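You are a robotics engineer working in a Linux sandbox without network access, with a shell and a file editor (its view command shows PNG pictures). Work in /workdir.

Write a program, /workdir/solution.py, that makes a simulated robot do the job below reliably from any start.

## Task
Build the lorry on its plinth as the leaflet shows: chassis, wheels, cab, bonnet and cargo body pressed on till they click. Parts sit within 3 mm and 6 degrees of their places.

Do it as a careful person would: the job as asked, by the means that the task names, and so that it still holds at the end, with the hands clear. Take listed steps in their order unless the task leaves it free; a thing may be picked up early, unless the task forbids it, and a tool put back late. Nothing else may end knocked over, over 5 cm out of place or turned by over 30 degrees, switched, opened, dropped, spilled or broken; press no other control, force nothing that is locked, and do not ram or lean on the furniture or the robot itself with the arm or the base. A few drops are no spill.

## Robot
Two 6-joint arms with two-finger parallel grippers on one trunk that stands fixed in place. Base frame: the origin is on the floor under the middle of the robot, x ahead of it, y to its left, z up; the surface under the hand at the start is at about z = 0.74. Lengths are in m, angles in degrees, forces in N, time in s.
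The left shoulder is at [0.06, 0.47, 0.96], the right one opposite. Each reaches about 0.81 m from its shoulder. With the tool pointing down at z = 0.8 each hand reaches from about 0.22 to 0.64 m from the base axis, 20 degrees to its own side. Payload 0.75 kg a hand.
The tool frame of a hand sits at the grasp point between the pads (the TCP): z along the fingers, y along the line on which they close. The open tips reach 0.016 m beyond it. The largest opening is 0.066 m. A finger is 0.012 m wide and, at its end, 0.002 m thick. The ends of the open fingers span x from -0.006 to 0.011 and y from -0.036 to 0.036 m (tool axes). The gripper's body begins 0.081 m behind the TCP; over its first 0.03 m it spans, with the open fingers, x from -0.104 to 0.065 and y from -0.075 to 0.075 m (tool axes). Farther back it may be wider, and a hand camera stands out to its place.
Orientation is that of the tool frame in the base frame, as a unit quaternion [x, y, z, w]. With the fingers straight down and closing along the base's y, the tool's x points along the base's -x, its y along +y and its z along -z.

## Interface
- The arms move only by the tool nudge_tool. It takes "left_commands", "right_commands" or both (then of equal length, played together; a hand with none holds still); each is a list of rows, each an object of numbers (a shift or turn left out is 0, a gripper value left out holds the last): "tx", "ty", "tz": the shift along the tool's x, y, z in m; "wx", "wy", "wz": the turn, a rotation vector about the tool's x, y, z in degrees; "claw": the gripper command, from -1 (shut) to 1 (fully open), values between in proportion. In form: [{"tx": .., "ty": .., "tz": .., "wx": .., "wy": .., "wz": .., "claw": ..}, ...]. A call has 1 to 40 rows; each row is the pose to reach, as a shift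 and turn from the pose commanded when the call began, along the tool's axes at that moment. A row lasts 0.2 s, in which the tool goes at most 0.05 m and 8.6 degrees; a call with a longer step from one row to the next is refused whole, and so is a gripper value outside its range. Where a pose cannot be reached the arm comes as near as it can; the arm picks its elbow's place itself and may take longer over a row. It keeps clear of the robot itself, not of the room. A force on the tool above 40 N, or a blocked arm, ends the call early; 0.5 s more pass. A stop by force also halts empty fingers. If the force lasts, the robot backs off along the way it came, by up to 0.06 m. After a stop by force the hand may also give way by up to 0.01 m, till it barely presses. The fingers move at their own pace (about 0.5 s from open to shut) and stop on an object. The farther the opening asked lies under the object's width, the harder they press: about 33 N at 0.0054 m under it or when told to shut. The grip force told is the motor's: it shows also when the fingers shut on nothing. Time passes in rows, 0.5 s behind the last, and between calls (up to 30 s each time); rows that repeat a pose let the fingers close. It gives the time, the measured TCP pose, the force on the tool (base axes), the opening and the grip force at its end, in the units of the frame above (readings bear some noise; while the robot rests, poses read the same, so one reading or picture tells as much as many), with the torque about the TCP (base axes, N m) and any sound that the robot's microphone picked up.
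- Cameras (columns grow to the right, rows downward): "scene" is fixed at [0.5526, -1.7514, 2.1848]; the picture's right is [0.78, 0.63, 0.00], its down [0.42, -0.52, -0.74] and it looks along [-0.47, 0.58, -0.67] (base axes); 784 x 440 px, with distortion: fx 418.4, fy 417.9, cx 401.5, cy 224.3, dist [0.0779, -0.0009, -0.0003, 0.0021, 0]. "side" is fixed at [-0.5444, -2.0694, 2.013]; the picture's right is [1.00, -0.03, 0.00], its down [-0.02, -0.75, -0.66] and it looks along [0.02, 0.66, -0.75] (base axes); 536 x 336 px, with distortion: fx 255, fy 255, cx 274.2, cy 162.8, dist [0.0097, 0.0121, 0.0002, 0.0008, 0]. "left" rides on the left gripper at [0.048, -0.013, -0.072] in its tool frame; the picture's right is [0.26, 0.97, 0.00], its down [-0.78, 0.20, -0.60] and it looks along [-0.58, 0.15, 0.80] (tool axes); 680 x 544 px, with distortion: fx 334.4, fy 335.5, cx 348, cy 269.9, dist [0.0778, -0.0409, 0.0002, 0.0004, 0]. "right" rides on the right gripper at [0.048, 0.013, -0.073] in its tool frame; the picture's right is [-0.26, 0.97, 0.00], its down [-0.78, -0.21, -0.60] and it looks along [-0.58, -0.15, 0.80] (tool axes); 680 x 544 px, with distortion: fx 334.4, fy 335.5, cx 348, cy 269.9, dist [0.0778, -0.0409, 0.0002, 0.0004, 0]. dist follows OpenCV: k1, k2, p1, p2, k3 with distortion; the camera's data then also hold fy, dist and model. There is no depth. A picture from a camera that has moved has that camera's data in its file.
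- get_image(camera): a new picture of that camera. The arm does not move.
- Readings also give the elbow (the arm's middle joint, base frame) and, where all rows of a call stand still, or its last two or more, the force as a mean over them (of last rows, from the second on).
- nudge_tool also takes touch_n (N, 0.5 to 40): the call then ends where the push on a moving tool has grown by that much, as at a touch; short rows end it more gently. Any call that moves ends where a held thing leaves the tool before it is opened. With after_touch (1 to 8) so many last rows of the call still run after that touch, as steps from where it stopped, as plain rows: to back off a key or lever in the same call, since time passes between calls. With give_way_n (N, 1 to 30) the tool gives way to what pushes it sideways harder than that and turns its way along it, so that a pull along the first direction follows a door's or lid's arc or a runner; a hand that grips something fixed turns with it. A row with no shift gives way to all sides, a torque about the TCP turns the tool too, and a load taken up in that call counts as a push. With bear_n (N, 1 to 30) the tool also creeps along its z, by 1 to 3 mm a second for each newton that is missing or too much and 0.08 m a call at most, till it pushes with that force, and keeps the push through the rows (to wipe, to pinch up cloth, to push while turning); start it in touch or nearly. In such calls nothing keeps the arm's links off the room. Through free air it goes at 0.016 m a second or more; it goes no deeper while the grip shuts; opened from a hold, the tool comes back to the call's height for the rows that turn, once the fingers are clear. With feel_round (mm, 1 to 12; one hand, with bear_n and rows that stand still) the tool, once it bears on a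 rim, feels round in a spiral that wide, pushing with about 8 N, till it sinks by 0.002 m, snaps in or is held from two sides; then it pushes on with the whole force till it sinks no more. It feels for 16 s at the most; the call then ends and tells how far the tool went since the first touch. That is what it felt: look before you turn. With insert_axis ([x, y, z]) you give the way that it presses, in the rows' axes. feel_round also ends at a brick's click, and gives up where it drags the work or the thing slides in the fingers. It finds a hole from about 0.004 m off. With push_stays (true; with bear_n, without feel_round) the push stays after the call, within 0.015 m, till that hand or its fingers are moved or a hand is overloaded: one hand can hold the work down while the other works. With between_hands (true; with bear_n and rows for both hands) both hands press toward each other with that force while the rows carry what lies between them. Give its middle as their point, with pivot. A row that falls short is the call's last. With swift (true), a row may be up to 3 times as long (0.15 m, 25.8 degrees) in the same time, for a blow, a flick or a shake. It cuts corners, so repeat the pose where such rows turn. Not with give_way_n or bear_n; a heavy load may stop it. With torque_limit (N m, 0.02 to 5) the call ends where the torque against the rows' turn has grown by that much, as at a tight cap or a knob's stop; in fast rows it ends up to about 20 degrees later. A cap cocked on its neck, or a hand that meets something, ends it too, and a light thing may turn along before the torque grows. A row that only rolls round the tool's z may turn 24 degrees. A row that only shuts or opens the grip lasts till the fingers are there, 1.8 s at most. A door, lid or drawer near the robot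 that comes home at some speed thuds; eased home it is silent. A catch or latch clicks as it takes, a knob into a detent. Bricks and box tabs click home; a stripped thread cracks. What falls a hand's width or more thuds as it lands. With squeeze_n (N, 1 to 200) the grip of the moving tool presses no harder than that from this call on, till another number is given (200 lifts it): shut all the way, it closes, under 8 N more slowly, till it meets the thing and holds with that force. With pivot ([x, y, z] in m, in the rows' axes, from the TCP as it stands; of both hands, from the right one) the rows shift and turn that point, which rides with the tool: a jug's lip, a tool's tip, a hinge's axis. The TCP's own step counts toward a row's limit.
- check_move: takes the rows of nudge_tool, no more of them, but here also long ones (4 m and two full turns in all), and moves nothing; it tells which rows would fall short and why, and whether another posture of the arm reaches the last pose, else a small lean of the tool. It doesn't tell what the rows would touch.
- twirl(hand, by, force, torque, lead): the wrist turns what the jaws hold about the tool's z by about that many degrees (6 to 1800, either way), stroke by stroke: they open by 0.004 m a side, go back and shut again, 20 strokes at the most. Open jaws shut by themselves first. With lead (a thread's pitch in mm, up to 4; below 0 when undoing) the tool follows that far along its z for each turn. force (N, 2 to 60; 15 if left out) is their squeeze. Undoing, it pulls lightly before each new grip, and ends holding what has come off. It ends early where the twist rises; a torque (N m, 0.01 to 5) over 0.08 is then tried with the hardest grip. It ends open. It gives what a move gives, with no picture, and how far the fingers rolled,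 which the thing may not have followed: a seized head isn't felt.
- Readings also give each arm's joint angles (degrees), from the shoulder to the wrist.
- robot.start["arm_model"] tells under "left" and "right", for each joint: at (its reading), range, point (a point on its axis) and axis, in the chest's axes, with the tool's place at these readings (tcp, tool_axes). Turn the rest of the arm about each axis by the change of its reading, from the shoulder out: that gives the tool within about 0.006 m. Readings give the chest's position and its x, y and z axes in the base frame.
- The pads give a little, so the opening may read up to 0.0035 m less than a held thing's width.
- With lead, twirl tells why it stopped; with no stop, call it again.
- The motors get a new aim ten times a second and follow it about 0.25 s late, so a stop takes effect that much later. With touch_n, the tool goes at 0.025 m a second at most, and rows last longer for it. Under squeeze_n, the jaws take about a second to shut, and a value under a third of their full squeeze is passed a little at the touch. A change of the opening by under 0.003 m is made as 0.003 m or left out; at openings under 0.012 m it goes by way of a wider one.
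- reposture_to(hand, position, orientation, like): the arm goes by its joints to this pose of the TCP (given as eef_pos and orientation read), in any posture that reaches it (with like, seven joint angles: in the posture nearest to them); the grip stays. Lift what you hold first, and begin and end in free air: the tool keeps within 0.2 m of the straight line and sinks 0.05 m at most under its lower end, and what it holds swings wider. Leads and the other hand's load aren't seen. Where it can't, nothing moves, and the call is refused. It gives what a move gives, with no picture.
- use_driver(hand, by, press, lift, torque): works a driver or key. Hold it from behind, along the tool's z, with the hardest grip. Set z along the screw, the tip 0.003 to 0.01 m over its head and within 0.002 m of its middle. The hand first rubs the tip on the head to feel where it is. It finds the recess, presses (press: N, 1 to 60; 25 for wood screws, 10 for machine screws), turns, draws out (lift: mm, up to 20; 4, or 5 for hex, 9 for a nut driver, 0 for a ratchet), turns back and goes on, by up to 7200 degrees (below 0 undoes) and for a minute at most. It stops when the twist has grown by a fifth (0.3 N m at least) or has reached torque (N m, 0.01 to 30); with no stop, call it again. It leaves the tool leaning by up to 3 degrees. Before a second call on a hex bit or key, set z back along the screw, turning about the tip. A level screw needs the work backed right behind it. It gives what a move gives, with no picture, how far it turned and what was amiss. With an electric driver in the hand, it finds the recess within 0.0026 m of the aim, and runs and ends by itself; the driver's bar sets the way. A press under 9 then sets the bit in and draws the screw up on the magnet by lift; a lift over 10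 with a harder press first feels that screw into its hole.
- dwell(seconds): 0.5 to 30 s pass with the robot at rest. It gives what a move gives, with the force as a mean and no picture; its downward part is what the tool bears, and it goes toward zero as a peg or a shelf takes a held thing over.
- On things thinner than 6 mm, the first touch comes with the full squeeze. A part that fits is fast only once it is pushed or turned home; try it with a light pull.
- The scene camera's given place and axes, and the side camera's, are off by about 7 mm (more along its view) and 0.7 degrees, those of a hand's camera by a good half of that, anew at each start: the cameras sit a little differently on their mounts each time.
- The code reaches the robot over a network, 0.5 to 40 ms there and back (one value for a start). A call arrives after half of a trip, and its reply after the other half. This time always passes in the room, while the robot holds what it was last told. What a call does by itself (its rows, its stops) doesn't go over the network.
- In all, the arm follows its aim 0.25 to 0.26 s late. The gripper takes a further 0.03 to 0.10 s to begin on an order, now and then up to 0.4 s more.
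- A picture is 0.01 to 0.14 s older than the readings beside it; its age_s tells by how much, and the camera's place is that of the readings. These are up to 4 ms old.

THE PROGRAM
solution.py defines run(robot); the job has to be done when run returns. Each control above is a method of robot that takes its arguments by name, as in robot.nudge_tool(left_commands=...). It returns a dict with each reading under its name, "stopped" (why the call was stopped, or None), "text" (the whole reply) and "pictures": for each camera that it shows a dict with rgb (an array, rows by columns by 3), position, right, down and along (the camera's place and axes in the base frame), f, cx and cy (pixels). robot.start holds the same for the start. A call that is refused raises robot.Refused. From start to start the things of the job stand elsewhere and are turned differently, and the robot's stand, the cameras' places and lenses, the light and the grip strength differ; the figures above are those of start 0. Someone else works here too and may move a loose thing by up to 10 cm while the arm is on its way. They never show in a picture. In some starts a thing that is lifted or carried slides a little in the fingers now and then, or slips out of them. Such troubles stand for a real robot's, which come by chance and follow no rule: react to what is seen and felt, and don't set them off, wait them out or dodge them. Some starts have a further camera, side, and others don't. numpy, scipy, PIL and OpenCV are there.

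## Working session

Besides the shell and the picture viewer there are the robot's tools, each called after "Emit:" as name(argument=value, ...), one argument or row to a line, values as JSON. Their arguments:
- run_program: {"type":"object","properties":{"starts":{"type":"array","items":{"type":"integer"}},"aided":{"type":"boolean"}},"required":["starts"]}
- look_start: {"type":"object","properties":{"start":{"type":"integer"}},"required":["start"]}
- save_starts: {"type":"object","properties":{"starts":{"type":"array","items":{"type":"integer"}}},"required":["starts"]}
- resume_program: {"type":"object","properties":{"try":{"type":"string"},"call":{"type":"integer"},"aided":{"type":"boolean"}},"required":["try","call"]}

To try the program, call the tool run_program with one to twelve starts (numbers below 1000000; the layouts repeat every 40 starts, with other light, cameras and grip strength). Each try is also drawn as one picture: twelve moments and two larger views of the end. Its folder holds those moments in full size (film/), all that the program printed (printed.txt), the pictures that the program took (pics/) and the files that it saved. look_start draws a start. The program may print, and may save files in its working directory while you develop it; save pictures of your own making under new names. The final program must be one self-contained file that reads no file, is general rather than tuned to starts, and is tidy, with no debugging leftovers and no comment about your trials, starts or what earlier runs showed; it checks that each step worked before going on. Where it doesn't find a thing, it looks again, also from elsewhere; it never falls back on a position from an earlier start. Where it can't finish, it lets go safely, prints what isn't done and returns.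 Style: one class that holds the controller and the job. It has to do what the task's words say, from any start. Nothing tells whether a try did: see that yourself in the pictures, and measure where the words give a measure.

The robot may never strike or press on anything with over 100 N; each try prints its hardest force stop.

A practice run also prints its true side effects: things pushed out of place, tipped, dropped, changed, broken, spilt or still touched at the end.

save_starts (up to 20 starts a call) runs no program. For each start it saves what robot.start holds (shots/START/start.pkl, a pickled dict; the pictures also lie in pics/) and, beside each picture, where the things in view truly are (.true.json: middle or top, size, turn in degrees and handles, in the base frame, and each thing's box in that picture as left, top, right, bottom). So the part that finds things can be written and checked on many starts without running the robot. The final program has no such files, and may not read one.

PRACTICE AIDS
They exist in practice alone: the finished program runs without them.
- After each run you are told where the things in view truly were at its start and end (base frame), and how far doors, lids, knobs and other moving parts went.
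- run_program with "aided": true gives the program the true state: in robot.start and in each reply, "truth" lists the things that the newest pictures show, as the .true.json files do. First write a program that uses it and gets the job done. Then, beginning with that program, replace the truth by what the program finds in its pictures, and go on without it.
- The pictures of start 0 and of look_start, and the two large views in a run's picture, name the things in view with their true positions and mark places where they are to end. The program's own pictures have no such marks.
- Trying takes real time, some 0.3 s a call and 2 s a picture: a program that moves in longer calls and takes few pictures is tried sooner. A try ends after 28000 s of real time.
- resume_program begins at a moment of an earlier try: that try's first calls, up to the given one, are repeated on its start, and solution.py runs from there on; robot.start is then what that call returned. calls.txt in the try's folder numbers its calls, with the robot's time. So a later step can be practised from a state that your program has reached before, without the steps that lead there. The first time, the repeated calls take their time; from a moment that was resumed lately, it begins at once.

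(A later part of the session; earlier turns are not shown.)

```bash
cd /workdir && cat src/c_see.py src/d_arm.py src/e_state.py
```

```text
# ---------------------------------------------------------------- pictures

def tones(rgb):
    """Log brightness and two log colour ratios."""
    return np.log(np.asarray(rgb, np.float32) + 8) @ np.float32([[1 / 3, 1, -0.5], [1 / 3, -1, -0.5], [1 / 3, 0, 1]])


def develop(picture):
    """A picture freed of lens distortion, with its gradients and tones."""
    K = np.array([[picture['f'], 0, picture['cx']], [0, picture['fy'], picture['cy']], [0, 0, 1.0]])
    size = picture['rgb'].shape[1::-1]
    maps = cv2.initUndistortRectifyMap(K, np.array(picture['dist'], float), None, K, size, cv2.CV_32FC1)
    rgb = cv2.remap(picture['rgb'].astype(np.float32), *maps, cv2.INTER_CUBIC, borderMode=cv2.BORDER_REPLICATE)
    rgb = cv2.GaussianBlur(np.maximum(rgb, 0), (0, 0), 0.6)
    opponent = rgb @ np.float32([[1 / 3, 1.2, -0.5], [1 / 3, -1.2, -0.5], [1 / 3, 0, 1]])
    inside = (maps[0] > 3) & (maps[0] < size[0] - 4) & (maps[1] > 3) & (maps[1] < size[1] - 4)
    return Record(rgb=rgb, tones=tones(rgb), focal=K.diagonal()[:2], centre=K[:2, 2], size=size, usable=inside,
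                  dx=cv2.Sobel(opponent, -1, 1, 0, scale=1 / 8), dy=cv2.Sobel(opponent, -1, 0, 1, scale=1 / 8),
                  cast=np.zeros(3, np.float32))


def pixels(view, points):
    """Where points given in the camera's axes show."""
    return points[..., :2] / np.maximum(points[..., 2:], 1e-4) * view.focal + view.centre


def sight(view, uv):
    return unit(np.concatenate([(uv - view.centre) / view.focal, np.ones(uv.shape[:-1] + (1,))], -1))


def pixel_grid(low, high, pitch):
    return np.stack(np.meshgrid(*[np.arange(a, b, pitch, float) for a, b in zip(low, high)]), -1).reshape(-1, 2)


def usable(view, uv):
    u, v = np.clip(np.rint(uv[..., 0]), 0, view.size[0] - 1), np.clip(np.rint(uv[..., 1]), 0, view.size[1] - 1)
    return view.usable[v.astype(int), u.astype(int)]


def sample(image, uv):
    grid = uv.reshape(len(uv), -1, 2).astype(np.float32)
    return cv2.remap(image, grid, None, cv2.INTER_LINEAR, borderMode=cv2.BORDER_REPLICATE).reshape(uv.shape[:-1] + (-1,))


def outline(view, items, chosen, pitch=4.0):
    """Points on the visible edges of the chosen items, all posed in the camera's axes, and the paints beside them."""
    found = []
    for index in chosen:
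        form, T = items[index]
        eye = form.points + T[:3, 3] @ T[:3, :3]
        facing = (form.faces @ eye[..., None])[..., 0] < 0
        sharp = (form.faces[:, 0] * form.faces[:, 1]).sum(1) < 0.88
        k = np.flatnonzero((facing[:, 0] != facing[:, 1]) | facing[:, 0] & sharp)
        points = apply(T, form.points[k])
        uv = pixels(view, points)
        along = pixels(view, points + form.tangents[k] @ T[:3, :3].T * form.lengths[k, None]) - uv
        keep = (points[:, 2] > 0.02) & usable(view, uv) & (form.lottery[k] * pitch < np.linalg.norm(along, axis=1))
        found.append((np.full(keep.sum(), index), k[keep], points[keep], uv[keep], unit(along[keep, ::-1] * [1, -1])))
    item, k, points, uv, normal = map(np.concatenate, zip(*found))
    hit = cast(items, np.zeros(3), sight(view, np.concatenate([uv, uv - 1.4 * normal, uv + 1.4 * normal])))
    t, paint, facet = hit.t.reshape(3, -1), hit.paint.reshape(3, -1)[1:], hit.normal.reshape(3, -1, 3)[1:]
    distance = np.linalg.norm(points, axis=1)
    differs = (paint[0] != paint[1]) | ((facet[0] * facet[1]).sum(1) < 0.85) | (np.abs(t[1] - t[2]) > 0.008)
    own = hit.item.reshape(3, -1)[1:] == item
    keep = (t[0] > distance - 0.0004) & differs & own.any(0) & ~((t[1:] < distance - 0.004) & (~own | (t[1:] < distance - 0.03))).any(0)
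    return Record(item=item[keep], index=k[keep], points=points[keep], uv=uv[keep], normal=normal[keep],
                  paint=paint.T[keep], own=own.T[keep])


def likeness(view, seen, paint):
    """How well tones seen fit a paint, from 0 to 1; paint -1 stands for anything."""
    error = (seen - view.cast - TONES[paint]) / SPREADS[paint]
    return np.where(paint < 0, 0.5, (1 + (error * error).sum(-1) / 6) ** -3)


def edge_candidates(view, edges, reach):
    """For each edge point the best few picture edges along its normal: their offsets and merits."""
    offsets = np.arange(-reach - 1, reach + 1.1)
    normal, tangent = edges.normal[:, None], edges.normal[:, None, ::-1] * [1, -1]
    line = edges.uv[:, None] + offsets[:, None] * normal
    dx, dy = (sum(sample(g, line + s * tangent) for s in (-1.3, 0, 1.3)) / 3 for g in (view.dx, view.dy))
    across = np.linalg.norm(dx * normal[..., :1] + dy * normal[..., 1:], axis=2)
    along = np.linalg.norm(dx * tangent[..., :1] + dy * tangent[..., 1:], axis=2)
    before, here, after = across[:, :-2], across[:, 1:-1], across[:, 2:]
    where = offsets[1:-1] + 0.5 * (before - after) / np.minimum(before - 2 * here + after, -1e-6)
    line = line[:, 1:-1]
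    merit = (here > before) * (here >= after) * usable(view, line) * here ** 2 / (here ** 2 + 5 + 12 * along[:, 1:-1] ** 2)
    for side in (0, 1):
        seen = sample(view.tones, line + (4 * side - 2) * normal)
        merit = merit * (0.15 + 0.85 * likeness(view, seen, edges.paint[:, side, None]))
    best = np.argsort(-merit, axis=1)[:, :2 + reach // 4]
    return np.clip(np.take_along_axis(where, best, 1), -99, 99), np.take_along_axis(merit, best, 1)


def edge_rates(view, edges):
    """How far each edge point moves along its normal, in pixels, for a small motion in the camera's axes."""
    n, p = edges.normal * view.focal, edges.points
    pull = np.c_[n, -(n * p[:, :2]).sum(1) / p[:, 2]] / p[:, 2:]
    return np.c_[pull, np.cross(p, pull)]


def assign(offsets, merits, expected, blur):
    """Soft choice among the candidates: the offset to aim at and the trust in it."""
    weights = merits * np.exp(-0.5 * ((offsets - expected[:, None]) / np.reshape(blur, (-1, 1))) ** 2)
    total = weights.sum(1)
    return (weights * offsets).sum(1) / (total + 1e-12), total / (total + 0.08)


def plausibility(view, paint, strictness=1.0):
    """The log likelihood of a paint at every other pixel."""
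    error = (view.tones[::2, ::2].reshape(-1, 3) - view.cast - TONES[paint]) / SPREADS[paint] * np.float32([1, strictness, strictness])
    return -3 * np.log1p((error * error).sum(-1) / 6)


def evidence(view, form):
    """For a shape's paints, maps of how much better they explain the picture than the known backdrop does."""
    maps = np.zeros((len(PAINTS),) + view.usable[::2, ::2].shape, np.float32)
    for paint in set(form.paints):
        maps[paint] = (np.clip(plausibility(view, paint) - view.backdrop, -3, 2) * view.open).reshape(maps.shape[1:])
    return maps * view.usable[::2, ::2]


def support(view, maps, camera, form, middles, turns, count=None):
    """The evidence, in pixels, that a shape has its middle at each of many points with the given turns."""
    eyes = np.einsum('hi,hij->hj', camera[:3, 3] - middles, turns)
    aspect = (eyes @ DIRECTIONS.T).argmax(1)
    points = form.aspects.points[aspect, :count] @ np.float32(np.swapaxes(turns, 1, 2) @ camera[:3, :3])
    points += np.float32(apply(inverse(camera), middles))[:, None]
    u, v = (np.clip(points[..., k] / np.maximum(points[..., 2], 0.01) * np.float32(view.focal[k] / 2) + np.float32(view.centre[k] / 2 + 0.5),
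                    0, maps.shape[2 - k] - 1).astype(int) for k in (0, 1))
    return maps[form.aspects.paints[aspect, :count], v, u].mean(1) * form.aspects.areas[aspect] * view.focal.prod() / (eyes ** 2).sum(1)


def coverage(view, maps, form, T):
    """The evidence, in pixels, for a shape posed in the camera's axes."""
    uv = pixels(view, apply(T, np.vstack(form.corners))) / 2
    low, high = (np.clip(corner, 0, maps.shape[:0:-1]).astype(int) for corner in (uv.min(0), uv.max(0) + 1))
    pitch = 1 + int(max(high - low) / 100)
    grid = pixel_grid(low, high, pitch).astype(int)
    paint = cast([(form, T)], np.zeros(3), sight(view, 2 * grid)).paint
    return 4 * pitch ** 2 * maps[paint, grid[:, 1], grid[:, 0]][paint >= 0].sum()


def distinct(kind, size, middles, turns, count):
    """The indices of the first few poses that differ clearly from those before them."""
    axes = turns[:, :, 2] if kind in ROUND else turns.reshape(-1, 9) / np.sqrt(2)
    kept, left = [], np.arange(len(middles))
    while len(left) and len(kept) < count:
        kept.append(left[0])
        apart = np.linalg.norm(axes[left] - axes[left[0]], axis=1)
        if kind in REVERSIBLE:
            apart = np.minimum(apart, np.linalg.norm(axes[left] - axes[left[0]] * np.tile([-1, -1, 1], 3), axis=1))
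        left = left[(apart > 0.6) | (np.linalg.norm(middles[left] - middles[left[0]], axis=1) > 0.015 + 0.15 * size)]
    return kept


# ---------------------------------------------------------------- the arm (side 1 is the left one; degrees)

TABLE = 0.74
UPPER_ARM, FOREARM, HAND, CRANK = 0.30594, 0.3, 0.1997, 11.31
JOINT_LOW, JOINT_HIGH = np.array([-100, -95, 22, -140, 9, -170]), np.array([120, 68, 165, 140, 122, 170])
FULL_OPENING = 0.066
PINCH_POINT = np.array([0.0036, 0, 0.012])
TIP_CORNERS = np.array([[x, y, 0.0157] for x in (-0.0014, 0.0086) for y in (-0.002, 0.002)])
# How far each joint gives under load, in degrees per N m.
COMPLIANCE = np.array([0.39, 0.145, 0.18, 0.8, 0.32, 4.5])


def about(axis, degrees):
    """Turns about a unit axis by any array of angles."""
    K, angles = np.cross(np.eye(3), axis), np.radians(degrees)[..., None, None]
    return np.eye(3) + np.sin(angles) * K + (1 - np.cos(angles)) * (K @ K)


def forward(side, q):
    """The tool pose for one or many sets of joint angles, with each joint's axis and a point on it."""
    q = np.asarray(q, float)
    waist = about(Z, -side * q[..., 0])
    fore = waist @ about(Y, q[..., 1] + q[..., 2])
    rolled = fore @ about(Z, -side * q[..., 3])
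    tool = np.tile(np.eye(4), q.shape[:-1] + (1, 1))
    tool[..., :3, :3] = rolled @ about(Y, q[..., 4]) @ about(Z, -side * q[..., 5])
    shoulder = np.zeros(q.shape[:-1] + (3,)) + [0.06, 0.47 * side, 0.96]
    elbow = shoulder + (waist @ about(Y, q[..., 1] + CRANK))[..., 2] * UPPER_ARM
    wrist = elbow + fore[..., 2] * FOREARM
    tool[..., :3, 3] = wrist + tool[..., :3, 2] * HAND
    axes = [-side * waist[..., 2], waist[..., 1], waist[..., 1], -side * fore[..., 2], rolled[..., 1], -side * tool[..., :3, 2]]
    return Record(tool=tool, axes=np.stack(axes, -2), points=np.stack([shoulder, shoulder, elbow, wrist, wrist, wrist], -2))


def joints_for(side, T):
    """Joint angles for one or many tool poses; out of reach, the elbow comes out straight."""
    wrist = T[..., :3, 3] - T[..., :3, 2] * HAND - [0.06, 0.47 * side, 0.96]
    cosine = ((wrist ** 2).sum(-1) - UPPER_ARM ** 2 - FOREARM ** 2) / (2 * UPPER_ARM * FOREARM)
    bend = np.arccos(np.clip(cosine, -1, 1))
    waist = np.degrees(np.arctan2(wrist[..., 1], wrist[..., 0]))
    lift = np.degrees(np.arctan2(np.hypot(wrist[..., 0], wrist[..., 1]), wrist[..., 2])
                      - np.arctan2(FOREARM * np.sin(bend), UPPER_ARM + FOREARM * np.cos(bend)))
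    M = np.swapaxes(about(Z, waist) @ about(Y, lift + np.degrees(bend)), -1, -2) @ T[..., :3, :3]
    roll, pitch, spin = np.degrees([np.arctan2(M[..., 1, 2], M[..., 0, 2]), np.arccos(np.clip(M[..., 2, 2], -1, 1)),
                                    np.arctan2(M[..., 2, 1], -M[..., 2, 0])])
    return np.stack([-side * waist, lift - CRANK, np.degrees(bend) + CRANK, -side * roll, pitch, -side * spin], -1)


def joint_room(q):
    return np.minimum(q - JOINT_LOW, JOINT_HIGH - q).min(-1)


def gravity_load(side, q):
    """The weight of the arm as a torque on each joint, per unit of the tool's reach."""
    chain = forward(side, q)
    masses = np.stack([chain.points[..., 2, :], chain.points[..., 3, :], chain.tool[..., :3, 3]], -2)
    carried = np.array([[0, 0, 0], [1.5, 1.2, 0.6], [0, 1.2, 0.6], [0, 0, 3], [0, 0, 3], [0, 0, 0]])
    levers = carried @ masses - carried.sum(1)[:, None] * chain.points
    return (np.cross(levers, -Z) * chain.axes).sum(-1)


def give(side, q, force, point):
    """How far the joints give when a point in the tool's axes pushes with a force."""
    chain = forward(side, q)
    levers = (chain.tool @ np.r_[point, 1])[..., None, :3] - chain.points
    return (np.cross(levers, force) * chain.axes).sum(-1) * COMPLIANCE


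def downward_turns():
    """Tool orientations of all spins that lean by up to 50 degrees from straight down."""
    leans = [turn(Z, heading) @ turn(Y, 180 - lean) for lean in range(0, 51, 10) for heading in range(0, 360, 20 if lean else 360)]
    return (np.array(leans)[:, None] @ about(Z, np.arange(0, 360, 22.5))).reshape(-1, 3, 3)


def opening_for(width, play):
    return float(np.clip(width + 2 * play, 0.013, FULL_OPENING))


def camera_mount(side):
    u, _, v = np.linalg.svd(np.array([[0.257 * side, 0.9665, 0], [-0.775, 0.206 * side, -0.597], [-0.577, 0.153 * side, 0.802]]).T)
    return pose((0.0477, -0.0125 * side, -0.0725), u @ v)


def finger_solids():
    """One finger, with y counted outward from its tip's inner face."""
    cuts = [((-1.4, 8.6), (-0.1, 1.9), 15.7), ((-19.1, 17.9), (5, 23.3), -32), ((-26, 24.5), (6.5, 26), -41),
            ((-27, 27.5), (7, 26.5), -48), ((-24, 23), (7.5, 26.5), -55), ((-24, 23), (7.5, 26.5), -78)]
    rings = [box(x, y, (z, z), 'finger')[0] for x, y, z in cuts]
    return [(a, b, 'finger') for a, b in zip(rings, rings[1:])]


def hand_solids():
    """Rail, motor, housing, camera and wrist."""
    return [box((-27, 25), span(78), (-101, -77), 'finger'), box((-40, 20), span(22), (-135, -101), 'finger'),
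            box((-112, -40), span(23), (-138, -95), 'finger'), box((36, 68), span(26), (-93, -77), 'finger'),
            box((50, 68), span(26), (-77, -62), 'finger'), box(span(38), span(38), (-215, -135), 'finger')]


def skin(solids, spacing):
    """Points all over the faces of four-sided solids, in metres."""
    points = []
    for a, b, _ in solids:
        sizes = [max(np.linalg.norm(r[j] - r[0]) for r in (a, b)) for j in (1, 3)] + [np.linalg.norm(b[0] - a[0])]
        grid = np.stack(np.meshgrid(*[np.linspace(0, 1, int(size / spacing) + 2) for size in sizes]), -1).reshape(-1, 3)
        u, v, w = grid[(grid % 1 == 0).any(1)].T[..., None]
        low, high = (r[0] + u * (r[1] - r[0]) + v * (r[3] - r[0]) for r in (a, b))
        points.append(low + w * (high - low))
    points = np.vstack(points) / 1000
    return points[cKDTree(points).indices]


def clearance(items, poses, points, radii, limit):
    """For balls that take each of many poses, the least gap to the (shape, pose) items, up to limit."""
    least, count = np.full(len(poses), limit), -(-len(points) // 40)
    picks = np.resize(np.arange(len(points)), (count, min(40, len(points))))
    points, radii = points[picks], np.broadcast_to(radii, len(points))[picks]
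    middles = (points.min(1) + points.max(1)) / 2
    reaches = (np.linalg.norm(points - middles[:, None], axis=2) + radii).max(1)[:, None] + limit
    for form, T in items:
        relative = inverse(T) @ poses
        local = middles @ np.swapaxes(relative[:, :3, :3], 1, 2) + relative[:, None, :3, 3]
        k, group = np.nonzero(((local + reaches > form.low) & (local - reaches < form.high)).all(2) & (least[:, None] > -0.01))
        if not len(k):
            continue
        local = (points[group] @ np.swapaxes(relative[k, :3, :3], 1, 2) + relative[k, None, :3, 3]).reshape(-1, 3)
        k, radius = np.repeat(k, picks.shape[1]), radii[group].ravel()
        near = ((local > form.low - limit - radii.max()) & (local < form.high + limit + radii.max())).all(1)
        k, radius, local = k[near], radius[near], local[near]
        for planes, low, high in zip(form.planes, form.lows, form.highs) if len(k) else ():
            near = ((local > low - limit - radius.max()) & (local < high + limit + radius.max())).all(1)
            np.minimum.at(least, k[near], (local[near] @ planes[:, :3].T - planes[:, 3]).max(1) - radius[near])
    return least


# ---------------------------------------------------------------- the controller and the job

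CALIBRATION = np.radians(np.r_[[1.5, 1, 1, 2.5, 2, 2.5], [0.01, 0.5, 0.5, 0.3, 0.3, 0.01], [0.17] * 3, [0.4] * 3])
VIEW_NOISE = np.array([0.0003] * 3 + [0.001] * 3)
WIDE_FIT = ((20, (10, 6, 4)), (9, (3, 2)), (4, (1.4, 1)))
WIDEST_FIT = ((32, (18, 12, 8)),) + WIDE_FIT
FINE_FIT = ((10, (5, 3, 2)), (4, (1.4, 1)))
# Views of the left mat, mirrored for the right one: offset, direction, distance and the wrist's spin.
MAT_VIEWS = [((0, 0, 0), (0.4, 0, -1), 0.44, 0), ((0, 0, 0), (0.3, -0.4, -1), 0.38, 100), ((0, 0.02, 0), (0.35, 0.2, -1), 0.38, -100),
             ((0.07, 0.05, 0), (0.35, 0, -1), 0.29, 0), ((-0.07, 0.04, 0), (-0.1, 0, -1), 0.29, 0),
             ((0, -0.23, 0), (0.35, -0.55, -1), 0.38, 40)]
LARGE = 0.09
HOVER, LIFT, PICK_PLAY, DROP_PLAY = 0.045, 0.03, 0.005, 0.0
REGRASP_COST, AWKWARD = 7, 5
# Views of one spot: direction, mirrored for the right arm, and the wrist's spin.
SPOT_VIEWS = [((0.35, 0, -1), 0), ((0.2, -0.6, -1), 100), ((-0.1, 0.45, -1), -100)]
CLICK_FORCES, BRACE_FORCES, SQUEEZE = (8, 14, 19, 24, 28, 32, 32), (8, 16, 22, 25), 17
PARK = np.array([0, -22, 118, 0, 80, 0.0])


class Setback(Exception):
    """A step did not go as planned."""


class LorryBuilder:
    """Finds the parts with the hand cameras, and fits them one by one in the leaflet's order."""

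    def __init__(self, robot):
        self.robot = robot
        self.forms = {kind: shape(solids) for kind, solids in kit_solids().items()}
        self.forms.update(blade=shape(finger_solids()[:1]), knuckle=shape(finger_solids()[1:], 0.1),
                          hand=shape(hand_solids() + mirrored(finger_solids()), 9),
                          forearm=shape([box(span(45), span(45), (0, 300), 'finger')], 9))
        for name, side in (('left', 1), ('right', -1)):
            self.forms.update({name + ' mat': shape(mat_solids(side)), name + ' stands': shape(mat_solids(side)[1:], 9)})
        self.table = shape([box((-205, 450), span(800), (-30, 0), 'wood')], 9), pose((0.34, 0, TABLE))
        self.platform = shape([box((-400, 180), span(600), (600, 840), 'finger')], 9), np.eye(4)
        self.leaflet = shape([prism('y', [(215, 0), (400, 0), (400, 275), (350, 275)], -800, 800, 'cream')], 9), pose((0.34, 0, TABLE))
        self.finger_skin = np.vstack([skin(finger_solids()[:1], 3.5), skin(finger_solids()[1:], 10)])
        self.hand_skin = skin(hand_solids(), 14)
        self.hand_corners = (points := self.hand_balls(0.01)[0])[ConvexHull(points).vertices]
        for kind in PINCHES:
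            form = self.forms[kind]
            form.aspects, form.rests, form.grasps = aspects(form), rests(form, kind in ROUND), self.grasps(kind)
        self.covariance = np.diag(np.tile(CALIBRATION, 2) ** 2)
        self.pokes = downward_turns()
        self.bodies, self.mats, self.parts, self.plinth, self.clicked = [], [], [], None, False
        self.arms = self.left, self.right = [
            Record(name=name, side=side, slot=slot, calibration=np.zeros(18), mount=camera_mount(side), command=None,
                   lag=np.array([[-0.15, -1.5, -0.45, -0.1, -0.3, -0.2], [0.15, -0.05, 0.4, 0.1, 0.2, 0.2]]),
                   claw=1.0, held=None, grip=0.0, adrift=True)
            for name, side, slot in (('left', 1, 0), ('right', -1, 18))]
        self.read(robot.start)

    # ------------------------------------------------------------ what is known: arms, cameras and bodies

    def read(self, reply):
        self.reply = reply
        for arm in self.arms:
            arm.reading = pose(reply[arm.name + '_eef_pos'], Rotation.from_quat(reply[arm.name + '_orientation']).as_matrix())
            arm.q, arm.width = joints_for(arm.side, arm.reading), reply[arm.name + '_gripper_width']
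            arm.force = np.array(reply[arm.name + '_force'])

    def other(self, arm):
        return self.right if arm is self.left else self.left

    def misreading(self, arm, q):
        return np.degrees(arm.calibration[:6] + arm.calibration[6:12] * gravity_load(arm.side, q))

    def tool(self, arm, q=None):
        """Where the tool truly is at a reading."""
        q = arm.q if q is None else q
        return forward(arm.side, q + self.misreading(arm, q)).tool

    def joints(self, arm, T):
        """The reading at which the tool truly is at T."""
        q = joints_for(arm.side, T)
        return q - self.misreading(arm, q)

    def add_body(self, kind):
        body = Record(kind=kind, form=self.forms[kind], slot=len(self.covariance), parent=None, T=np.eye(4),
                      found=False, hidden=False, sure=False, fitted=False, clicked=False, score=0.0, seen=0, shunned=0.0, home=None)
        self.covariance = block_diag(self.covariance, np.eye(6))
        self.bodies.append(body)
        return body

    def doubt(self, body, millimetres, degrees):
        """Restarts a body's uncertainty, in its parent's axes."""
        k = slice(body.slot, body.slot + 6)
        self.covariance[k], self.covariance[:, k] = 0, 0
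        self.covariance[k, k] = np.diag(np.r_[np.ones(3) * millimetres / 1000, np.radians(np.ones(3) * degrees)] ** 2)

    def shake(self, body, millimetres, degrees):
        """Adds to a body's uncertainty."""
        k = np.arange(6) + body.slot
        self.covariance[k, k] += np.r_[np.ones(3) * millimetres / 1000, np.radians(np.ones(3) * degrees)] ** 2

    def where(self, body):
        if body.parent is None:
            return body.T
        return (self.plinth.T if body.parent is self.plinth else self.tool(body.parent)) @ body.T

    def middle(self, body):
        return apply(self.where(body), centre(body.form))

    def attach(self, body, parent):
        """Lets a body ride on an arm, on the plinth or on nothing from now on."""
        T = self.where(body)
        body.parent, body.T = parent, np.eye(4)
        body.T = inverse(self.where(body)) @ T
        for arm in self.arms:
            arm.held = body if arm is parent else None if arm.held is body else arm.held

    def items(self, but=()):
        return [(b.form, self.where(b)) for b in self.bodies if b.found and not any(b is other for other in but)]

    def correct(self, change):
        for arm in self.arms:
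            arm.calibration += change[arm.slot:arm.slot + 18]
        for body in self.bodies:
            pivot = pose(apply(body.T, centre(body.form)))
            body.T = pivot @ step(change[body.slot:body.slot + 6]) @ inverse(pivot) @ body.T

    # ------------------------------------------------------------ looking

    def look(self, arm):
        picture = self.robot.get_image(camera=arm.name)['pictures'][arm.name]
        u, _, v = np.linalg.svd(np.array([picture[axis] for axis in ('right', 'down', 'along')], float).T)
        view = develop(picture)
        view.arm, view.opening, view.error, view.other = arm, arm.width, np.zeros(6), self.tool(self.other(arm))
        view.q = joints_for(arm.side, pose(picture['position'], u @ v) @ inverse(arm.mount))
        view.cast[1:] = np.median(view.tones[-100:-40, np.r_[10:60, -60:-10]], (0, 1))[1:] - TONES[PAINTS.index('finger'), 1:]
        return view

    def camera(self, view):
        return self.tool(view.arm, view.q) @ step(view.error) @ view.arm.mount @ step(view.arm.calibration[12:])

    def scene(self, view, column=0, size=0):
        """All that a view shows, in the camera's axes, and (with size) how it moves there as the state changes."""
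        arm, to_camera = view.arm, inverse(self.camera(view))
        tool = inverse(arm.mount @ step(arm.calibration[12:]))
        items, owners = [(self.table[0], to_camera @ self.table[1])], [None]
        for flip in (1, -1):
            finger = tool @ pose(Y * flip * view.opening / 2, np.diag([1, flip, 1]))
            items += [(self.forms['blade'], finger), (self.forms['knuckle'], finger)]
            owners += [arm, None]
        items, owners = items + [(self.forms['hand'], to_camera @ view.other)], owners + [None]
        for body in self.bodies:
            if body.found and not body.hidden:
                items.append((body.form, tool @ body.T if body.parent is arm else to_camera @ self.where(body)))
                owners.append(body)
        if not size:
            return items, owners
        on_hand = np.zeros((6, size))
        on_hand[:, arm.slot + 12:arm.slot + 18] = -np.eye(6)
        in_room = on_hand - adjoint(to_camera) @ self.arm_rates(arm, view.q, size)
        in_room[:, column:column + 6] = -adjoint(tool)
        rates = []
        for owner, (_, T) in zip(owners, items):
            rates.append(on_hand if owner is arm or owner is None or owner.parent is arm else in_room)
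            while owner is not None and owner is not arm:
                own = np.zeros((6, size))
                if hasattr(owner, 'form'):
                    T = T @ inverse(owner.T)
                    own[:, owner.slot:owner.slot + 6] = adjoint(T @ pose(apply(owner.T, centre(owner.form))))
                else:
                    own = adjoint(to_camera) @ self.arm_rates(owner, owner.q, size)
                rates[-1], owner = rates[-1] + own, getattr(owner, 'parent', None)
        return items, owners, rates

    def arm_rates(self, arm, q, size):
        chain, rates = forward(arm.side, q + self.misreading(arm, q)), np.zeros((6, size))
        twists = np.c_[np.cross(chain.points, chain.axes), chain.axes].T
        rates[:, arm.slot:arm.slot + 12] = np.c_[twists, twists * gravity_load(arm.side, q)]
        return rates

    def balance(self, view):
        """Takes the picture's exposure and colour cast from the surfaces that should show in it."""
        uv = pixel_grid((0, 0), view.size, 16)
        paint = cast(self.scene(view)[0], np.zeros(3), sight(view, uv)).paint
        known = np.isin(paint, [PAINTS.index(name) for name in ('mat', 'slate', 'olive', 'tan')]) & usable(view, uv)
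        if known.sum() > 30:
            view.cast = np.median(sample(view.tones, uv[known]) - TONES[paint[known]], 0)

    def edge_terms(self, views, reach, only):
        """For each view and thing in it: its edge points' candidates, and how they move with the state."""
        terms, first = [], len(self.covariance)
        for k, view in enumerate(views):
            items, owners, rates = self.scene(view, first + 6 * k, first + 6 * len(views))
            chosen = [i for i, owner in enumerate(owners) if owner is not None and (only is None or owner is only)]
            edges = outline(view, items, chosen, 3.0)
            if len(edges.uv):
                offsets, merits = edge_candidates(view, edges, reach)
                motion = edge_rates(view, edges)
                terms += [Record(owner=owners[i], offsets=offsets[m], merits=merits[m], motion=motion[m], rates=rates[i], heed=1.0)
                          for i, m in ((i, edges.item == i) for i in chosen) if m.any()]
        return terms

    def adjust(self, views, schedule=FINE_FIT, only=None):
        """Fits the arms' calibration and all poses, or only one body's pose, to the edges in the views."""
        first = len(self.covariance)
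        prior = block_diag(self.covariance, np.diag(np.tile(VIEW_NOISE, len(views)) ** 2))
        moved = np.concatenate([np.zeros(first)] + [view.error for view in views])
        free = np.arange(len(prior)) if only is None else only.slot + np.arange(6)
        information = np.linalg.inv(prior[np.ix_(free, free)])
        for reach, blurs in schedule:
            for view in views if only is None else ():
                self.balance(view)
            terms, change = self.edge_terms(views, reach, only), np.zeros(len(prior))
            for blur in np.repeat(blurs, 3):
                matrix, pull = information.copy(), -information @ moved[free]
                for term in terms:
                    aim, term.trust = assign(term.offsets, term.merits, term.motion @ (term.rates @ change), blur)
                    weights = term.trust * np.clip(term.trust.mean() * 6 - 1.2, 0.02, 1) / blur ** 2 / (1 + len(aim) / 80)
                    rates, weighted = term.rates[:, free], term.motion.T * weights
                    matrix += rates.T @ (weighted @ term.motion @ rates)
                    pull += rates.T @ (weighted @ aim)
                change[free] = np.linalg.solve(matrix, pull)
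            self.correct(change)
            moved += change
            for view, error in zip(views, moved[first:].reshape(-1, 6)):
                view.error = error.copy()
        if only is None:
            self.covariance = np.linalg.inv(matrix)[:first, :first]
        for body in self.bodies if only is None else [only]:
            trust = np.concatenate([np.zeros(0)] + [term.trust for term in terms if term.owner is body])
            body.seen, body.score = len(trust), trust.sum() / (len(trust) + 1)

    def observe(self, arm, schedule=FINE_FIT):
        for k in range(arm.slot, arm.slot + 6):
            self.covariance[k, k] += np.radians(0.025) ** 2
        view = self.look(arm)
        self.adjust([view], schedule)
        return view
```

```bash
cd /workdir && cat src/f_find.py src/g_move.py
```

```text
    # ------------------------------------------------------------ finding things

    def match_slab(self, view, body, paint, around, radius):
        """The place near a point where a flat rectangular body covers the most of its colour in a view."""
        cell, half = 0.005, np.linalg.norm(body.form.high[:2]) + 0.005
        count, inner = 2 * int((half + radius) / cell) + 1, 2 * int(half / cell) + 1
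        ground = (pixel_grid((0, 0), (count, count), 1) - count // 2) * cell + around[:2]
        points = apply(inverse(self.camera(view)), np.c_[ground, np.full(len(ground), TABLE + 0.01)])
        uv = pixels(view, points)
        seen = sample(view.tones, uv.reshape(count, count, 2)).reshape(-1, 3)
        hit = cast(self.scene(view)[0][1:5], np.zeros(3), unit(points))
        chroma = np.linalg.norm((seen - view.cast - TONES[PAINTS.index(paint)])[:, 1:], axis=1)
        votes = np.clip((0.16 - chroma) * 20, -1, 1) * (usable(view, uv) & (hit.item < 0) & (points[:, 2] > 0.05))
        best = None
        for yaw in np.arange(-12, 13, 1.5):
            local = np.abs((pixel_grid((0, 0), (inner, inner), 1) - inner // 2) * cell @ turn(Z, yaw)[:2, :2])
            beyond = (local - body.form.high[:2]).max(1)
            template = np.where(beyond < 0, 0.3 + (beyond > -0.025), -1.0 * (beyond < 0.02))
            scores = cv2.matchTemplate(np.float32(votes).reshape(count, -1), np.float32(template).reshape(inner, -1), cv2.TM_CCORR)
            _, score, _, at = cv2.minMaxLoc(scores)
            if best is None or score > best[0]:
                best = score, pose(np.r_[around[:2] + (np.array(at) - len(scores) // 2) * cell, TABLE], turn(Z, yaw))
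        return best[1]

    def refit(self, views, schedule):
        """Calibrates the views' arms afresh on the mats and the plinth."""
        cameras = [self.camera(view) for view in views]
        for view, camera in zip(views, cameras):
            k = slice(view.arm.slot, view.arm.slot + 18)
            view.arm.calibration[:], self.covariance[k], self.covariance[:, k] = 0, 0, 0
            self.covariance[k, k] = np.diag(CALIBRATION ** 2)
            view.error = gap(self.tool(view.arm, view.q), camera @ inverse(view.arm.mount))
        for body in self.bodies:
            self.doubt(body, (40, 40, 0.1), (0.02, 0.02, 5))
        self.adjust(views, schedule)

    def find_mat(self, arm):
        """Looks at an arm's mat from several sides, which also shows how far the arm's readings are off."""
        mat, views, mirror = self.add_body(arm.name + ' mat'), [], np.array([1, arm.side, 1])
        target = np.array([0.44, 0.06 + 0.28 * arm.side, TABLE])
        for offset, along, distance, turned in MAT_VIEWS:
            self.face(arm, target + offset * mirror, along * mirror, distance, turned)
            view = self.look(arm)
            place = self.match_slab(view, mat, 'mat', target, 0.16 if not views else 0.07 if len(views) < 3 else 0.02)
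            if not views:
                mat.T, mat.found = place, True
            tool = self.tool(arm, view.q)
            view.error = gap(tool, mat.T @ inverse(place) @ tool) * (len(views) < 3)
            views.append(view)
            if len(views) <= 3:
                self.refit(views, WIDEST_FIT)
            target = mat.T[:3, 3]
            self.table, self.leaflet = ((form, pose((target[0], 0, TABLE))) for form, _ in (self.table, self.leaflet))
        self.refit(views, WIDE_FIT)
        self.mats.append(mat)
        self.park(arm)
        return views

    def survey(self):
        """Finds the mats and the plinth; returns the views."""
        for arm in self.arms:
            self.park(arm)
        views = self.find_mat(self.left)
        self.mats[0].found = False
        views += self.find_mat(self.right)
        self.mats[0].found = True
        self.plinth = self.add_body('plinth')
        between = (self.mats[0].T + self.mats[1].T)[:3, 3] / 2
        self.plinth.T, self.plinth.found = self.match_slab(views[len(MAT_VIEWS) - 1], self.plinth, 'slate', between, 0.05), True
        self.refit(views, WIDEST_FIT)
        return views

    def ground(self, places):
        """The height of the table, mat or plinth at each of many places."""
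        height = np.full(len(places), TABLE)
        for slab in self.mats + [self.plinth]:
            over = (np.abs((places[:, :2] - slab.T[:2, 3]) @ slab.T[:2, :2]) < slab.form.high[:2]).all(1)
            height[over] = TABLE + slab.form.highs[0, 2]
        return height

    def mask(self, view, body=None):
        """Notes where a view shows bare backdrop, or strikes one more body out of that."""
        rays = sight(view, pixel_grid((0, 0), view.size, 2))
        items, owners = self.scene(view)
        if body:
            view.open &= cast([item for item, owner in zip(items, owners) if owner is body], np.zeros(3), rays).item < 0
            return
        hit = cast(items + [(self.leaflet[0], inverse(self.camera(view)) @ self.leaflet[1])], np.zeros(3), rays)
        slabs = [k for k, owner in enumerate(owners) if any(owner is slab for slab in self.mats + [self.plinth])]
        view.open = np.isin(hit.item, [0] + slabs)
        view.backdrop = np.maximum(plausibility(view, hit.paint, 1.7) + 0.8, -2.6)

    def guesses(self, body, looks, places):
        """The likeliest ways in which a part lies at one of the places, by the colours in the views."""
        form, random, count = body.form, np.random.default_rng(0), 12000
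        turns, heights = map(np.array, zip(*form.rests))
        leans = int(form.size < LARGE)

        def poses(g):
            """Rows of x, y, yaw, rest and whether it leans on a slab's edge, as middles and turns."""
            rest, arm = g[:, 3].astype(int), 0.3 * form.size * g[:, 4:]
            levels = np.array([self.ground(g[:, :2] + arm * way) for way in ((0, 1), (0, -1), (-1, 0), (1, 0))])
            lean = Rotation.from_rotvec(np.c_[(levels[::2] - levels[1::2]).T * 2 / form.size, np.zeros(len(g))]).as_matrix()
            return np.c_[g[:, :2], levels.mean(0) + heights[rest]], lean @ about(Z, g[:, 2]) @ turns[rest]

        points = np.c_[places, self.ground(places) + 0.012]
        hints = [sample(cv2.blur(maps.max(0), (5, 5)), pixels(view, apply(inverse(camera), points))[:, None] / 2).ravel()
                 for view, maps, camera in looks]
        odds = np.mean(hints, 0) ** 2 + 1e-4
        g = np.c_[places[random.choice(len(places), count, p=odds / odds.sum())], random.uniform(0, 360, count),
                  random.integers(0, len(turns), count), random.integers(0, 1 + leans, count)]
        for detail, keep, jitter in ((30, 120, 0.12), (60, 60, 0.06), (60, 30, 0.03), (150, 16, 0.015), (150, 12, 0.008), (150, 5 + 3 * leans, 0)):
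            middles, turned = poses(g)
            order = np.argsort(-sum(support(*look, form, middles, turned, detail) for look in looks) * (1 + 0.12 * (g[:, 3] == 0)))
            g = g[order[distinct(body.kind, form.size, middles[order], turned[order], keep)]]
            if jitter:
                spread = np.array([form.size, form.size, 110, 0, 0]) * jitter
                g = np.vstack([g, np.c_[g[:, :4], leans - g[:, 4]]] + [g + random.normal(size=g.shape) * spread for _ in range(30)])
        return [pose(middle, R) @ pose(-centre(form)) for middle, R in zip(*poses(g))]

    def rate(self, body, looks, T):
        """Fits a part from a guessed pose, and rates the result by its colours and edges."""
        body.parent, body.T, body.found, large = None, T, True, body.form.size > LARGE
        self.doubt(body, *(((6, 6, 0.1), (0.05, 0.05, 6)) if large else ((4, 4, 2), (5, 5, 8))))
        self.adjust([look[0] for look in looks], WIDE_FIT if large else FINE_FIT, only=body)
        colours = sum(coverage(view, maps, body.form, inverse(camera) @ body.T) for view, maps, camera in looks) / 12
        rating = max(colours, 0) * min(body.score / 0.55, 1) + (body.score - 0.3) * body.seen
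        return Record(rating=rating * (1 + 0.02 * body.T[2, 2]), colours=colours, score=body.score, seen=body.seen, T=body.T)

    def identify(self, body, views, places=None, T=None):
        """Finds how a part lies, at one of the places or near a pose; returns the ratings of all distinct ways."""
        form, looks = body.form, [(view, evidence(view, body.form), self.camera(view)) for view in views]
        fits = [self.rate(body, looks, guess) for guess in ([T] if places is None else self.guesses(body, looks, places))]
        best = max(fits, key=lambda fit: fit.rating).T
        if places is not None:
            middle, variants = apply(best, centre(form)), best[:3, :3] @ QUARTER_TURNS
            variants = variants[(variants[:, 2] @ np.array([R[2] for R, _ in form.rests]).T).max(1) > 0.85]
            middles = np.tile(middle, (len(variants), 1))
            colours = sum(support(*look, form, middles, variants) for look in looks)
            likely = [k for k in np.argsort(-colours) if colours[k] > 0.6 * colours.max() or variants[k, 2, 2] > 0.85]
            turns = np.concatenate([[best[:3, :3]], variants[likely]])
            for k in distinct(body.kind, form.size, np.zeros((len(turns), 3)), turns, 8)[1:]:
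                fits.append(self.rate(body, looks, pose(middle, turns[k]) @ pose(-centre(form))))
        fits.sort(key=lambda fit: -fit.rating)
        poses = np.array([fit.T @ pose(centre(form)) for fit in fits])
        body.T, body.score, body.seen = fits[0].T, fits[0].score, fits[0].seen
        self.doubt(body, (2, 2, 1.5), (3, 3, 4))
        return [fits[k] for k in distinct(body.kind, form.size, poses[:, :3, 3], poses[:, :3, :3], 4)]

    def places(self, around, radius):
        """Points on the table near a place."""
        grid = pixel_grid(around[:2] - radius, around[:2] + radius, 0.004)
        return grid[np.abs(grid[:, 0] - self.table[1][0, 3]) < 0.195]

    def judge(self, body, fits, margin):
        """Keeps a part as found if its best fit is good, and as sure if no other comes near."""
        body.found = fits[0].score > 0.35 and fits[0].colours > 0
        body.sure = body.found and (len(fits) == 1 or fits[1].rating < margin * fits[0].rating)

    def find_parts(self, views):
        """Finds the parts of the leaflet's steps on and around the mats, the large ones first."""
        self.parts = [self.add_body(kind) for kind, *_ in STEPS]
        for view in views:
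            self.mask(view)
        for index in FINDING_ORDER:
            body, side = self.parts[index], int(index in ON_RIGHT_MAT)
            mat, own = self.mats[side], [view for view in views if view.arm is self.arms[side]]
            if index in STANDS:
                place, angle = STANDS[index]
                fits = self.identify(body, own, T=mat.T @ pose(np.array(place) / 1000, turn(X, angle)))
            else:
                fits = self.identify(body, own, self.places(mat.T[:3, 3], 0.26))
            self.judge(body, fits, 0.88)
            for view in views:
                self.mask(view, body)

    def look_round(self, spot, distance):
        """Views of a spot from three sides, taken with the nearer free hand."""
        arm = self.left if spot[1] > 0 else self.right
        arm, views = self.other(arm) if arm.held else arm, []
        if not self.other(arm).held:
            self.park(self.other(arm))
        self.open_to(arm, FULL_OPENING)
        for along, turned in SPOT_VIEWS:
            self.face(arm, spot, np.array(along) * [1, arm.side, 1], distance, turned)
            views.append(self.observe(arm, WIDE_FIT))
            self.mask(views[-1])
        return views

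    def locate(self, body):
        """Looks for a part where it was last, then all over the table, and makes sure of it from close by."""
        self.attach(body, None)
        last = np.r_[self.middle(body)[:2], TABLE + 0.02]
        for spot, radius in [(last, 0.14)] + [(slab.T[:3, 3], 0.28) for slab in self.mats + [self.plinth]]:
            if not body.found:
                views = self.look_round(spot, 0.2 + 0.7 * radius)
                self.judge(body, self.identify(body, views, self.places(spot, radius)), 0)
            if body.found:
                spot = self.middle(body)
                body.hidden = True
                views = self.look_round(spot, 0.13 + 0.6 * body.form.size)
                body.hidden = False
                self.judge(body, self.identify(body, views, self.places(spot, 0.02)), np.inf)
            if body.sure:
                return
        raise Setback('the ' + body.kind + ' is nowhere to be seen')

    # ------------------------------------------------------------ moving

    def play(self, tracks, **options):
        """Sends (arm, commanded poses) tracks in step; tells whether they ran to their end."""
        length = max(len(poses) for _, poses in tracks)
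        for begin in range(0, length, 40):
            rows, ends = {}, []
            for arm, poses in tracks:
                poses = [poses[min(k, len(poses) - 1)] for k in range(begin, min(begin + 40, length))]
                shifts = [gap(arm.command, T) * ([1] * 3 + [180 / np.pi] * 3) for T in poses]
                rows[arm.name + '_commands'] = [
                    dict(zip(('tx', 'ty', 'tz', 'wx', 'wy', 'wz'), map(float, v)), claw=arm.claw) for v in shifts]
                ends.append(poses[-1])
            self.read(self.robot.nudge_tool(**rows, **options))
            text, stopped = self.reply['text'], self.reply['stopped']
            self.clicked |= 'snap' in text or 'click' in text
            for (arm, _), end in zip(tracks, ends):
                arm.command = arm.reading if stopped else end
                arm.adrift |= bool(stopped or 'bear_n' in options) or 'out of reach' in text
            if stopped:
                return False
        return True

    def drive(self, tracks):
        """Plays tracks that have to run to their end."""
        if not self.play([(arm, self.bridged(arm.command, poses)) for arm, poses in tracks]):
            raise Setback(self.reply['stopped'])

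    def lead(self, arm, q, drift):
        """How far the command has to lead soft joints that drift up (1), down (-1) or not at all."""
        sag = np.array([[[0, 0.85, 0.2, 0.2, 0.2, 0]], [[0, 0.3, 0.2, 0.2, 0.2, 0]]]) * gravity_load(arm.side, q)
        falling, rising = arm.lag[:, None] - sag
        return (rising + falling) / 2 + drift * (rising - falling) / 2

    def track(self, arm, waypoints, pace, force=np.zeros(3)):
        """Commanded poses that take the readings through the waypoints, and the joints' drift at the end."""
        path = [arm.q]
        for q in waypoints:
            tools = forward(arm.side, np.linspace(path[-1], q, 9)).tool
            strides = np.linalg.norm(np.reshape([gap(A, B) for A, B in zip(tools, tools[1:])], (-1, 2, 3)), axis=2)
            path += list(np.linspace(path[-1], q, int(8 * (strides / [0.032, 0.11]).max() / pace) + 2)[1:])
        drifts = [np.zeros(6)]
        for change in np.diff(path, axis=0):
            drifts.append(np.clip(drifts[-1] + change / 0.1, -1, 1))
        path, drifts = np.array(path[1:] + path[-1:] * 2), np.array(drifts[1:] + drifts[-1:] + drifts[:1])
        commands = path + self.lead(arm, path, drifts) + give(arm.side, path, force, TIP_CORNERS.mean(0))
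        return forward(arm.side, commands).tool, drifts[-2]

    @staticmethod
    def bridged(start, poses):
        """The poses, with others in between wherever a row would be too long."""
        rows = [start]
        for T in poses:
            last, v = rows[-1], gap(rows[-1], T)
            count = int(max(np.linalg.norm(v[:3]) / 0.048, np.linalg.norm(v[3:]) / 0.145)) + 1
            rows += [last @ step(v * k / count) for k in range(1, count + 1)]
        return rows[1:]

    def follow(self, arm, waypoints, pace=1.0, learn=True):
        poses, drift = self.track(arm, waypoints, pace)
        self.drive([(arm, poses)])
        if learn:
            arm.lag += 0.3 * np.clip(waypoints[-1] - arm.q, -0.4, 0.4) * np.array([drift == -1, drift == 1])

    def line(self, arm, T):
        """Waypoints of the straight way to T, as far as the arm reaches."""
        start = self.tool(arm)
        v = gap(start, T)
        count = int(np.linalg.norm(v[:3]) / 0.012) + 1
        q = self.joints(arm, np.array([start @ step(v * k / count) for k in range(1, count + 1)]))
        return list(q[np.cumprod(joint_room(q) > -4) > 0]) or [arm.q]

    def settle(self, arm, T, within=0.0007):
        """Goes straight to a pose nearby, and corrects until the readings agree."""
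        for _ in range(4):
            error = gap(self.tool(arm), T)
            if np.linalg.norm(error[:3]) < within and np.linalg.norm(error[3:]) < within * 12:
                return
            self.follow(arm, self.line(arm, T), 0.4)

    def open_to(self, arm, width):
        arm.claw = float(np.clip(2 * width / FULL_OPENING - 1, -1, 1))
        self.drive([(arm, [arm.command] * 2)])

    def park(self, arm):
        """Takes an arm out of the way; there, an absolute move makes its commanded pose known again."""
        if arm.command is not None and np.abs(arm.q - PARK).max() > 4:
            self.travel(arm, PARK)
        if arm.adrift:
            arm.command, arm.adrift = forward(arm.side, PARK).tool, False
            self.read(self.robot.reposture_to(
                hand=arm.name, position=arm.command[:3, 3].tolist(), like=np.insert(PARK, 2, 0).tolist(),
                orientation=Rotation.from_matrix(arm.command[:3, :3]).as_quat().tolist()))

    def exert(self, arm, T, force, point):
        """Pushes with a point of the tool, so that the tool keeps the pose T for all that its joints give."""
        q = self.joints(arm, T)[None]
        bend = give(arm.side, q, force, point)
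        command = forward(arm.side, q + bend + self.lead(arm, q, np.clip(bend / 0.2, -1, 1))).tool[0]
        self.drive([(arm, [arm.command @ step(gap(arm.command, command) / 2), command, command])])

    def push(self, arm, way, point, forces):
        """Pushes straight along a way, harder and harder, till it clicks or gives way."""
        start, extra, self.clicked = self.tool(arm), np.zeros(3), False
        for force in forces:
            shift = self.tool(arm)[:3, 3] - start[:3, 3]
            if self.clicked or np.linalg.norm(shift) > 0.008:
                return
            self.exert(arm, pose(way * (shift @ way)) @ start, way * force + extra, point)
            extra = np.clip(extra + 0.6 * np.clip(way * force + arm.force, -5, 5), -10, 10)

    def relax(self, arm):
        self.exert(arm, self.tool(arm), np.zeros(3), np.zeros(3))

    # ------------------------------------------------------------ keeping clear

    def limbs(self, arm):
        """An arm's hand and forearm as obstacles."""
        chain = forward(arm.side, arm.q + self.misreading(arm, arm.q))
        along = Rotation.align_vectors([chain.points[3] - chain.points[2]], [Z])[0].as_matrix()
        return [(self.forms['hand'], chain.tool), (self.forms['forearm'], pose(chain.points[2], along))]

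    def obstacles(self, but=()):
        return [self.table, self.platform, self.leaflet] + self.items(but)

    def hand_balls(self, width):
        """The hand as balls in the tool's axes; they grow with the distance from the fingertips."""
        finger = self.finger_skin + Y * width / 2
        points = np.vstack([finger, finger * [1, -1, 1], self.hand_skin])
        return points, np.interp(-points[:, 2], [0.0, 0.04, 0.1], [0, 0.002, 0.006])

    def room(self, arm, q, width, items, limit=0.008, load=None):
        """The least gap between the items and an arm, with the body that it holds, at each of many readings."""
        chain = forward(arm.side, q + self.misreading(arm, q))
        points, radii = self.hand_balls(width)
        if load:
            extra = apply(load.T, load.form.points[load.form.lottery < 0.25])
            points, radii = np.vstack([points, extra]), np.r_[radii, np.zeros(len(extra))]
        forearms = pose(chain.points[:, 2], chain.axes[:, 3, :, None] * -arm.side * Z)
        return np.minimum(clearance(items, chain.tool, points, radii, limit),
                          clearance(items, forearms, np.linspace(0 * Z, FOREARM * Z, 8), 0.04, limit))

    def travel(self, arm, q):
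        """Goes to a reading by the lowest route that is clear, lifting the arm from the shoulder as far as needed."""
        items, options = self.obstacles([arm.held]) + self.limbs(self.other(arm)), []
        for height in (0, 0.05, 0.1, 0.16, 0.22):
            top = max(self.tool(arm)[2, 3], self.tool(arm, q)[2, 3]) + height
            route = [arm.q] + [self.raised(arm, end, top) for end in (arm.q, q) if height] + [q]
            path = np.vstack([np.linspace(a, b, int(np.abs(b - a).max() / 1.5) + 2) for a, b in zip(route, route[1:])])
            gaps = self.room(arm, path, arm.width, items, 0.025, arm.held)
            tips = self.tool(arm, path)[:, :3, 3]
            wanted = np.minimum(*[gaps[k] - 0.002 + 0.15 * np.linalg.norm(tips - tips[k], axis=1) for k in (0, -1)])
            if gaps.min() > min(gaps[0], gaps[-1], 0.002) - 0.001:
                options.append(((gaps - np.minimum(wanted, 0.024)).min(), route))
                if options[-1][0] > 0:
                    break
        if not options:
            raise Setback('no clear way')
        self.follow(arm, max(options, key=lambda option: option[0])[1][1:])

    def raised(self, arm, q, level):
        """A reading with the tool above where it is at q: straight up as far as it reaches, then from the shoulder."""
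        T = self.tool(arm, q)
        for share in (1, 0.7, 0.4, 0):
            higher = self.joints(arm, pose(Z * share * (level - T[2, 3])) @ T)
            if joint_room(higher) > -3 and np.abs(higher - q).max() < 50:
                break
        reach = np.hypot(T[0, 3] - 0.06, T[1, 3] - 0.47 * arm.side)
        return higher - np.eye(6)[1] * np.degrees((1 - share) * (level - T[2, 3]) / reach)

    def face(self, arm, target, along, distance, turned=0.0):
        """Travels so that the camera looks at a point, as nearly along a direction and from a distance as it can."""
        lens, along, tools, costs = arm.mount @ pose(rotation=turn(X, 16)), unit(along), [], []
        leaning = [turn(axis, lean) @ along for axis in (X, Y, X + Y, X - Y) for lean in (-30, -15, 15, 30)]
        for direction in leaning + [along]:
            rolls = Rotation.align_vectors([direction], [Z])[0].as_matrix() @ about(Z, np.arange(0, 360, 15))
            for scale in (1, 0.8, 1.25, 1.6):
                tools += list(pose(target - direction * distance * scale, rolls) @ inverse(lens))
                costs += [(1 - direction @ along) * 2500 + abs(scale - 1) * 300] * len(rolls)
        q = self.joints(arm, np.array(tools))
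        costs = costs + 0.7 * np.abs(q[:, 3]) + 0.5 * np.abs(q[:, 5] - turned) + 1e4 * (joint_room(q) < 4)
        items = self.obstacles([arm.held]) + self.limbs(self.other(arm))
        for some in np.array_split(np.argsort(costs)[:(costs < 1e4).sum()], 20):
            clear = some[self.room(arm, q[some], arm.width, items, 0.03, arm.held) > 0.029] if len(some) else some
            if len(clear):
                return self.travel(arm, q[clear[0]])
        raise Setback('no place to look from')

    def back_off(self, arm):
        """Draws the hand back along its fingers or upward, whichever is clearer."""
        T, items = self.tool(arm), self.obstacles([arm.held])
        ways = [self.line(arm, pose(way * HOVER) @ T) for way in (-T[:3, 2], unit(Z - T[:3, 2]), Z)]
        gaps = [self.room(arm, np.array(way), arm.width, items, 0.002, arm.held).min() + 1e-4 * len(way) for way in ways]
        self.follow(arm, ways[int(np.argmax(gaps))], 0.3, learn=False)
```

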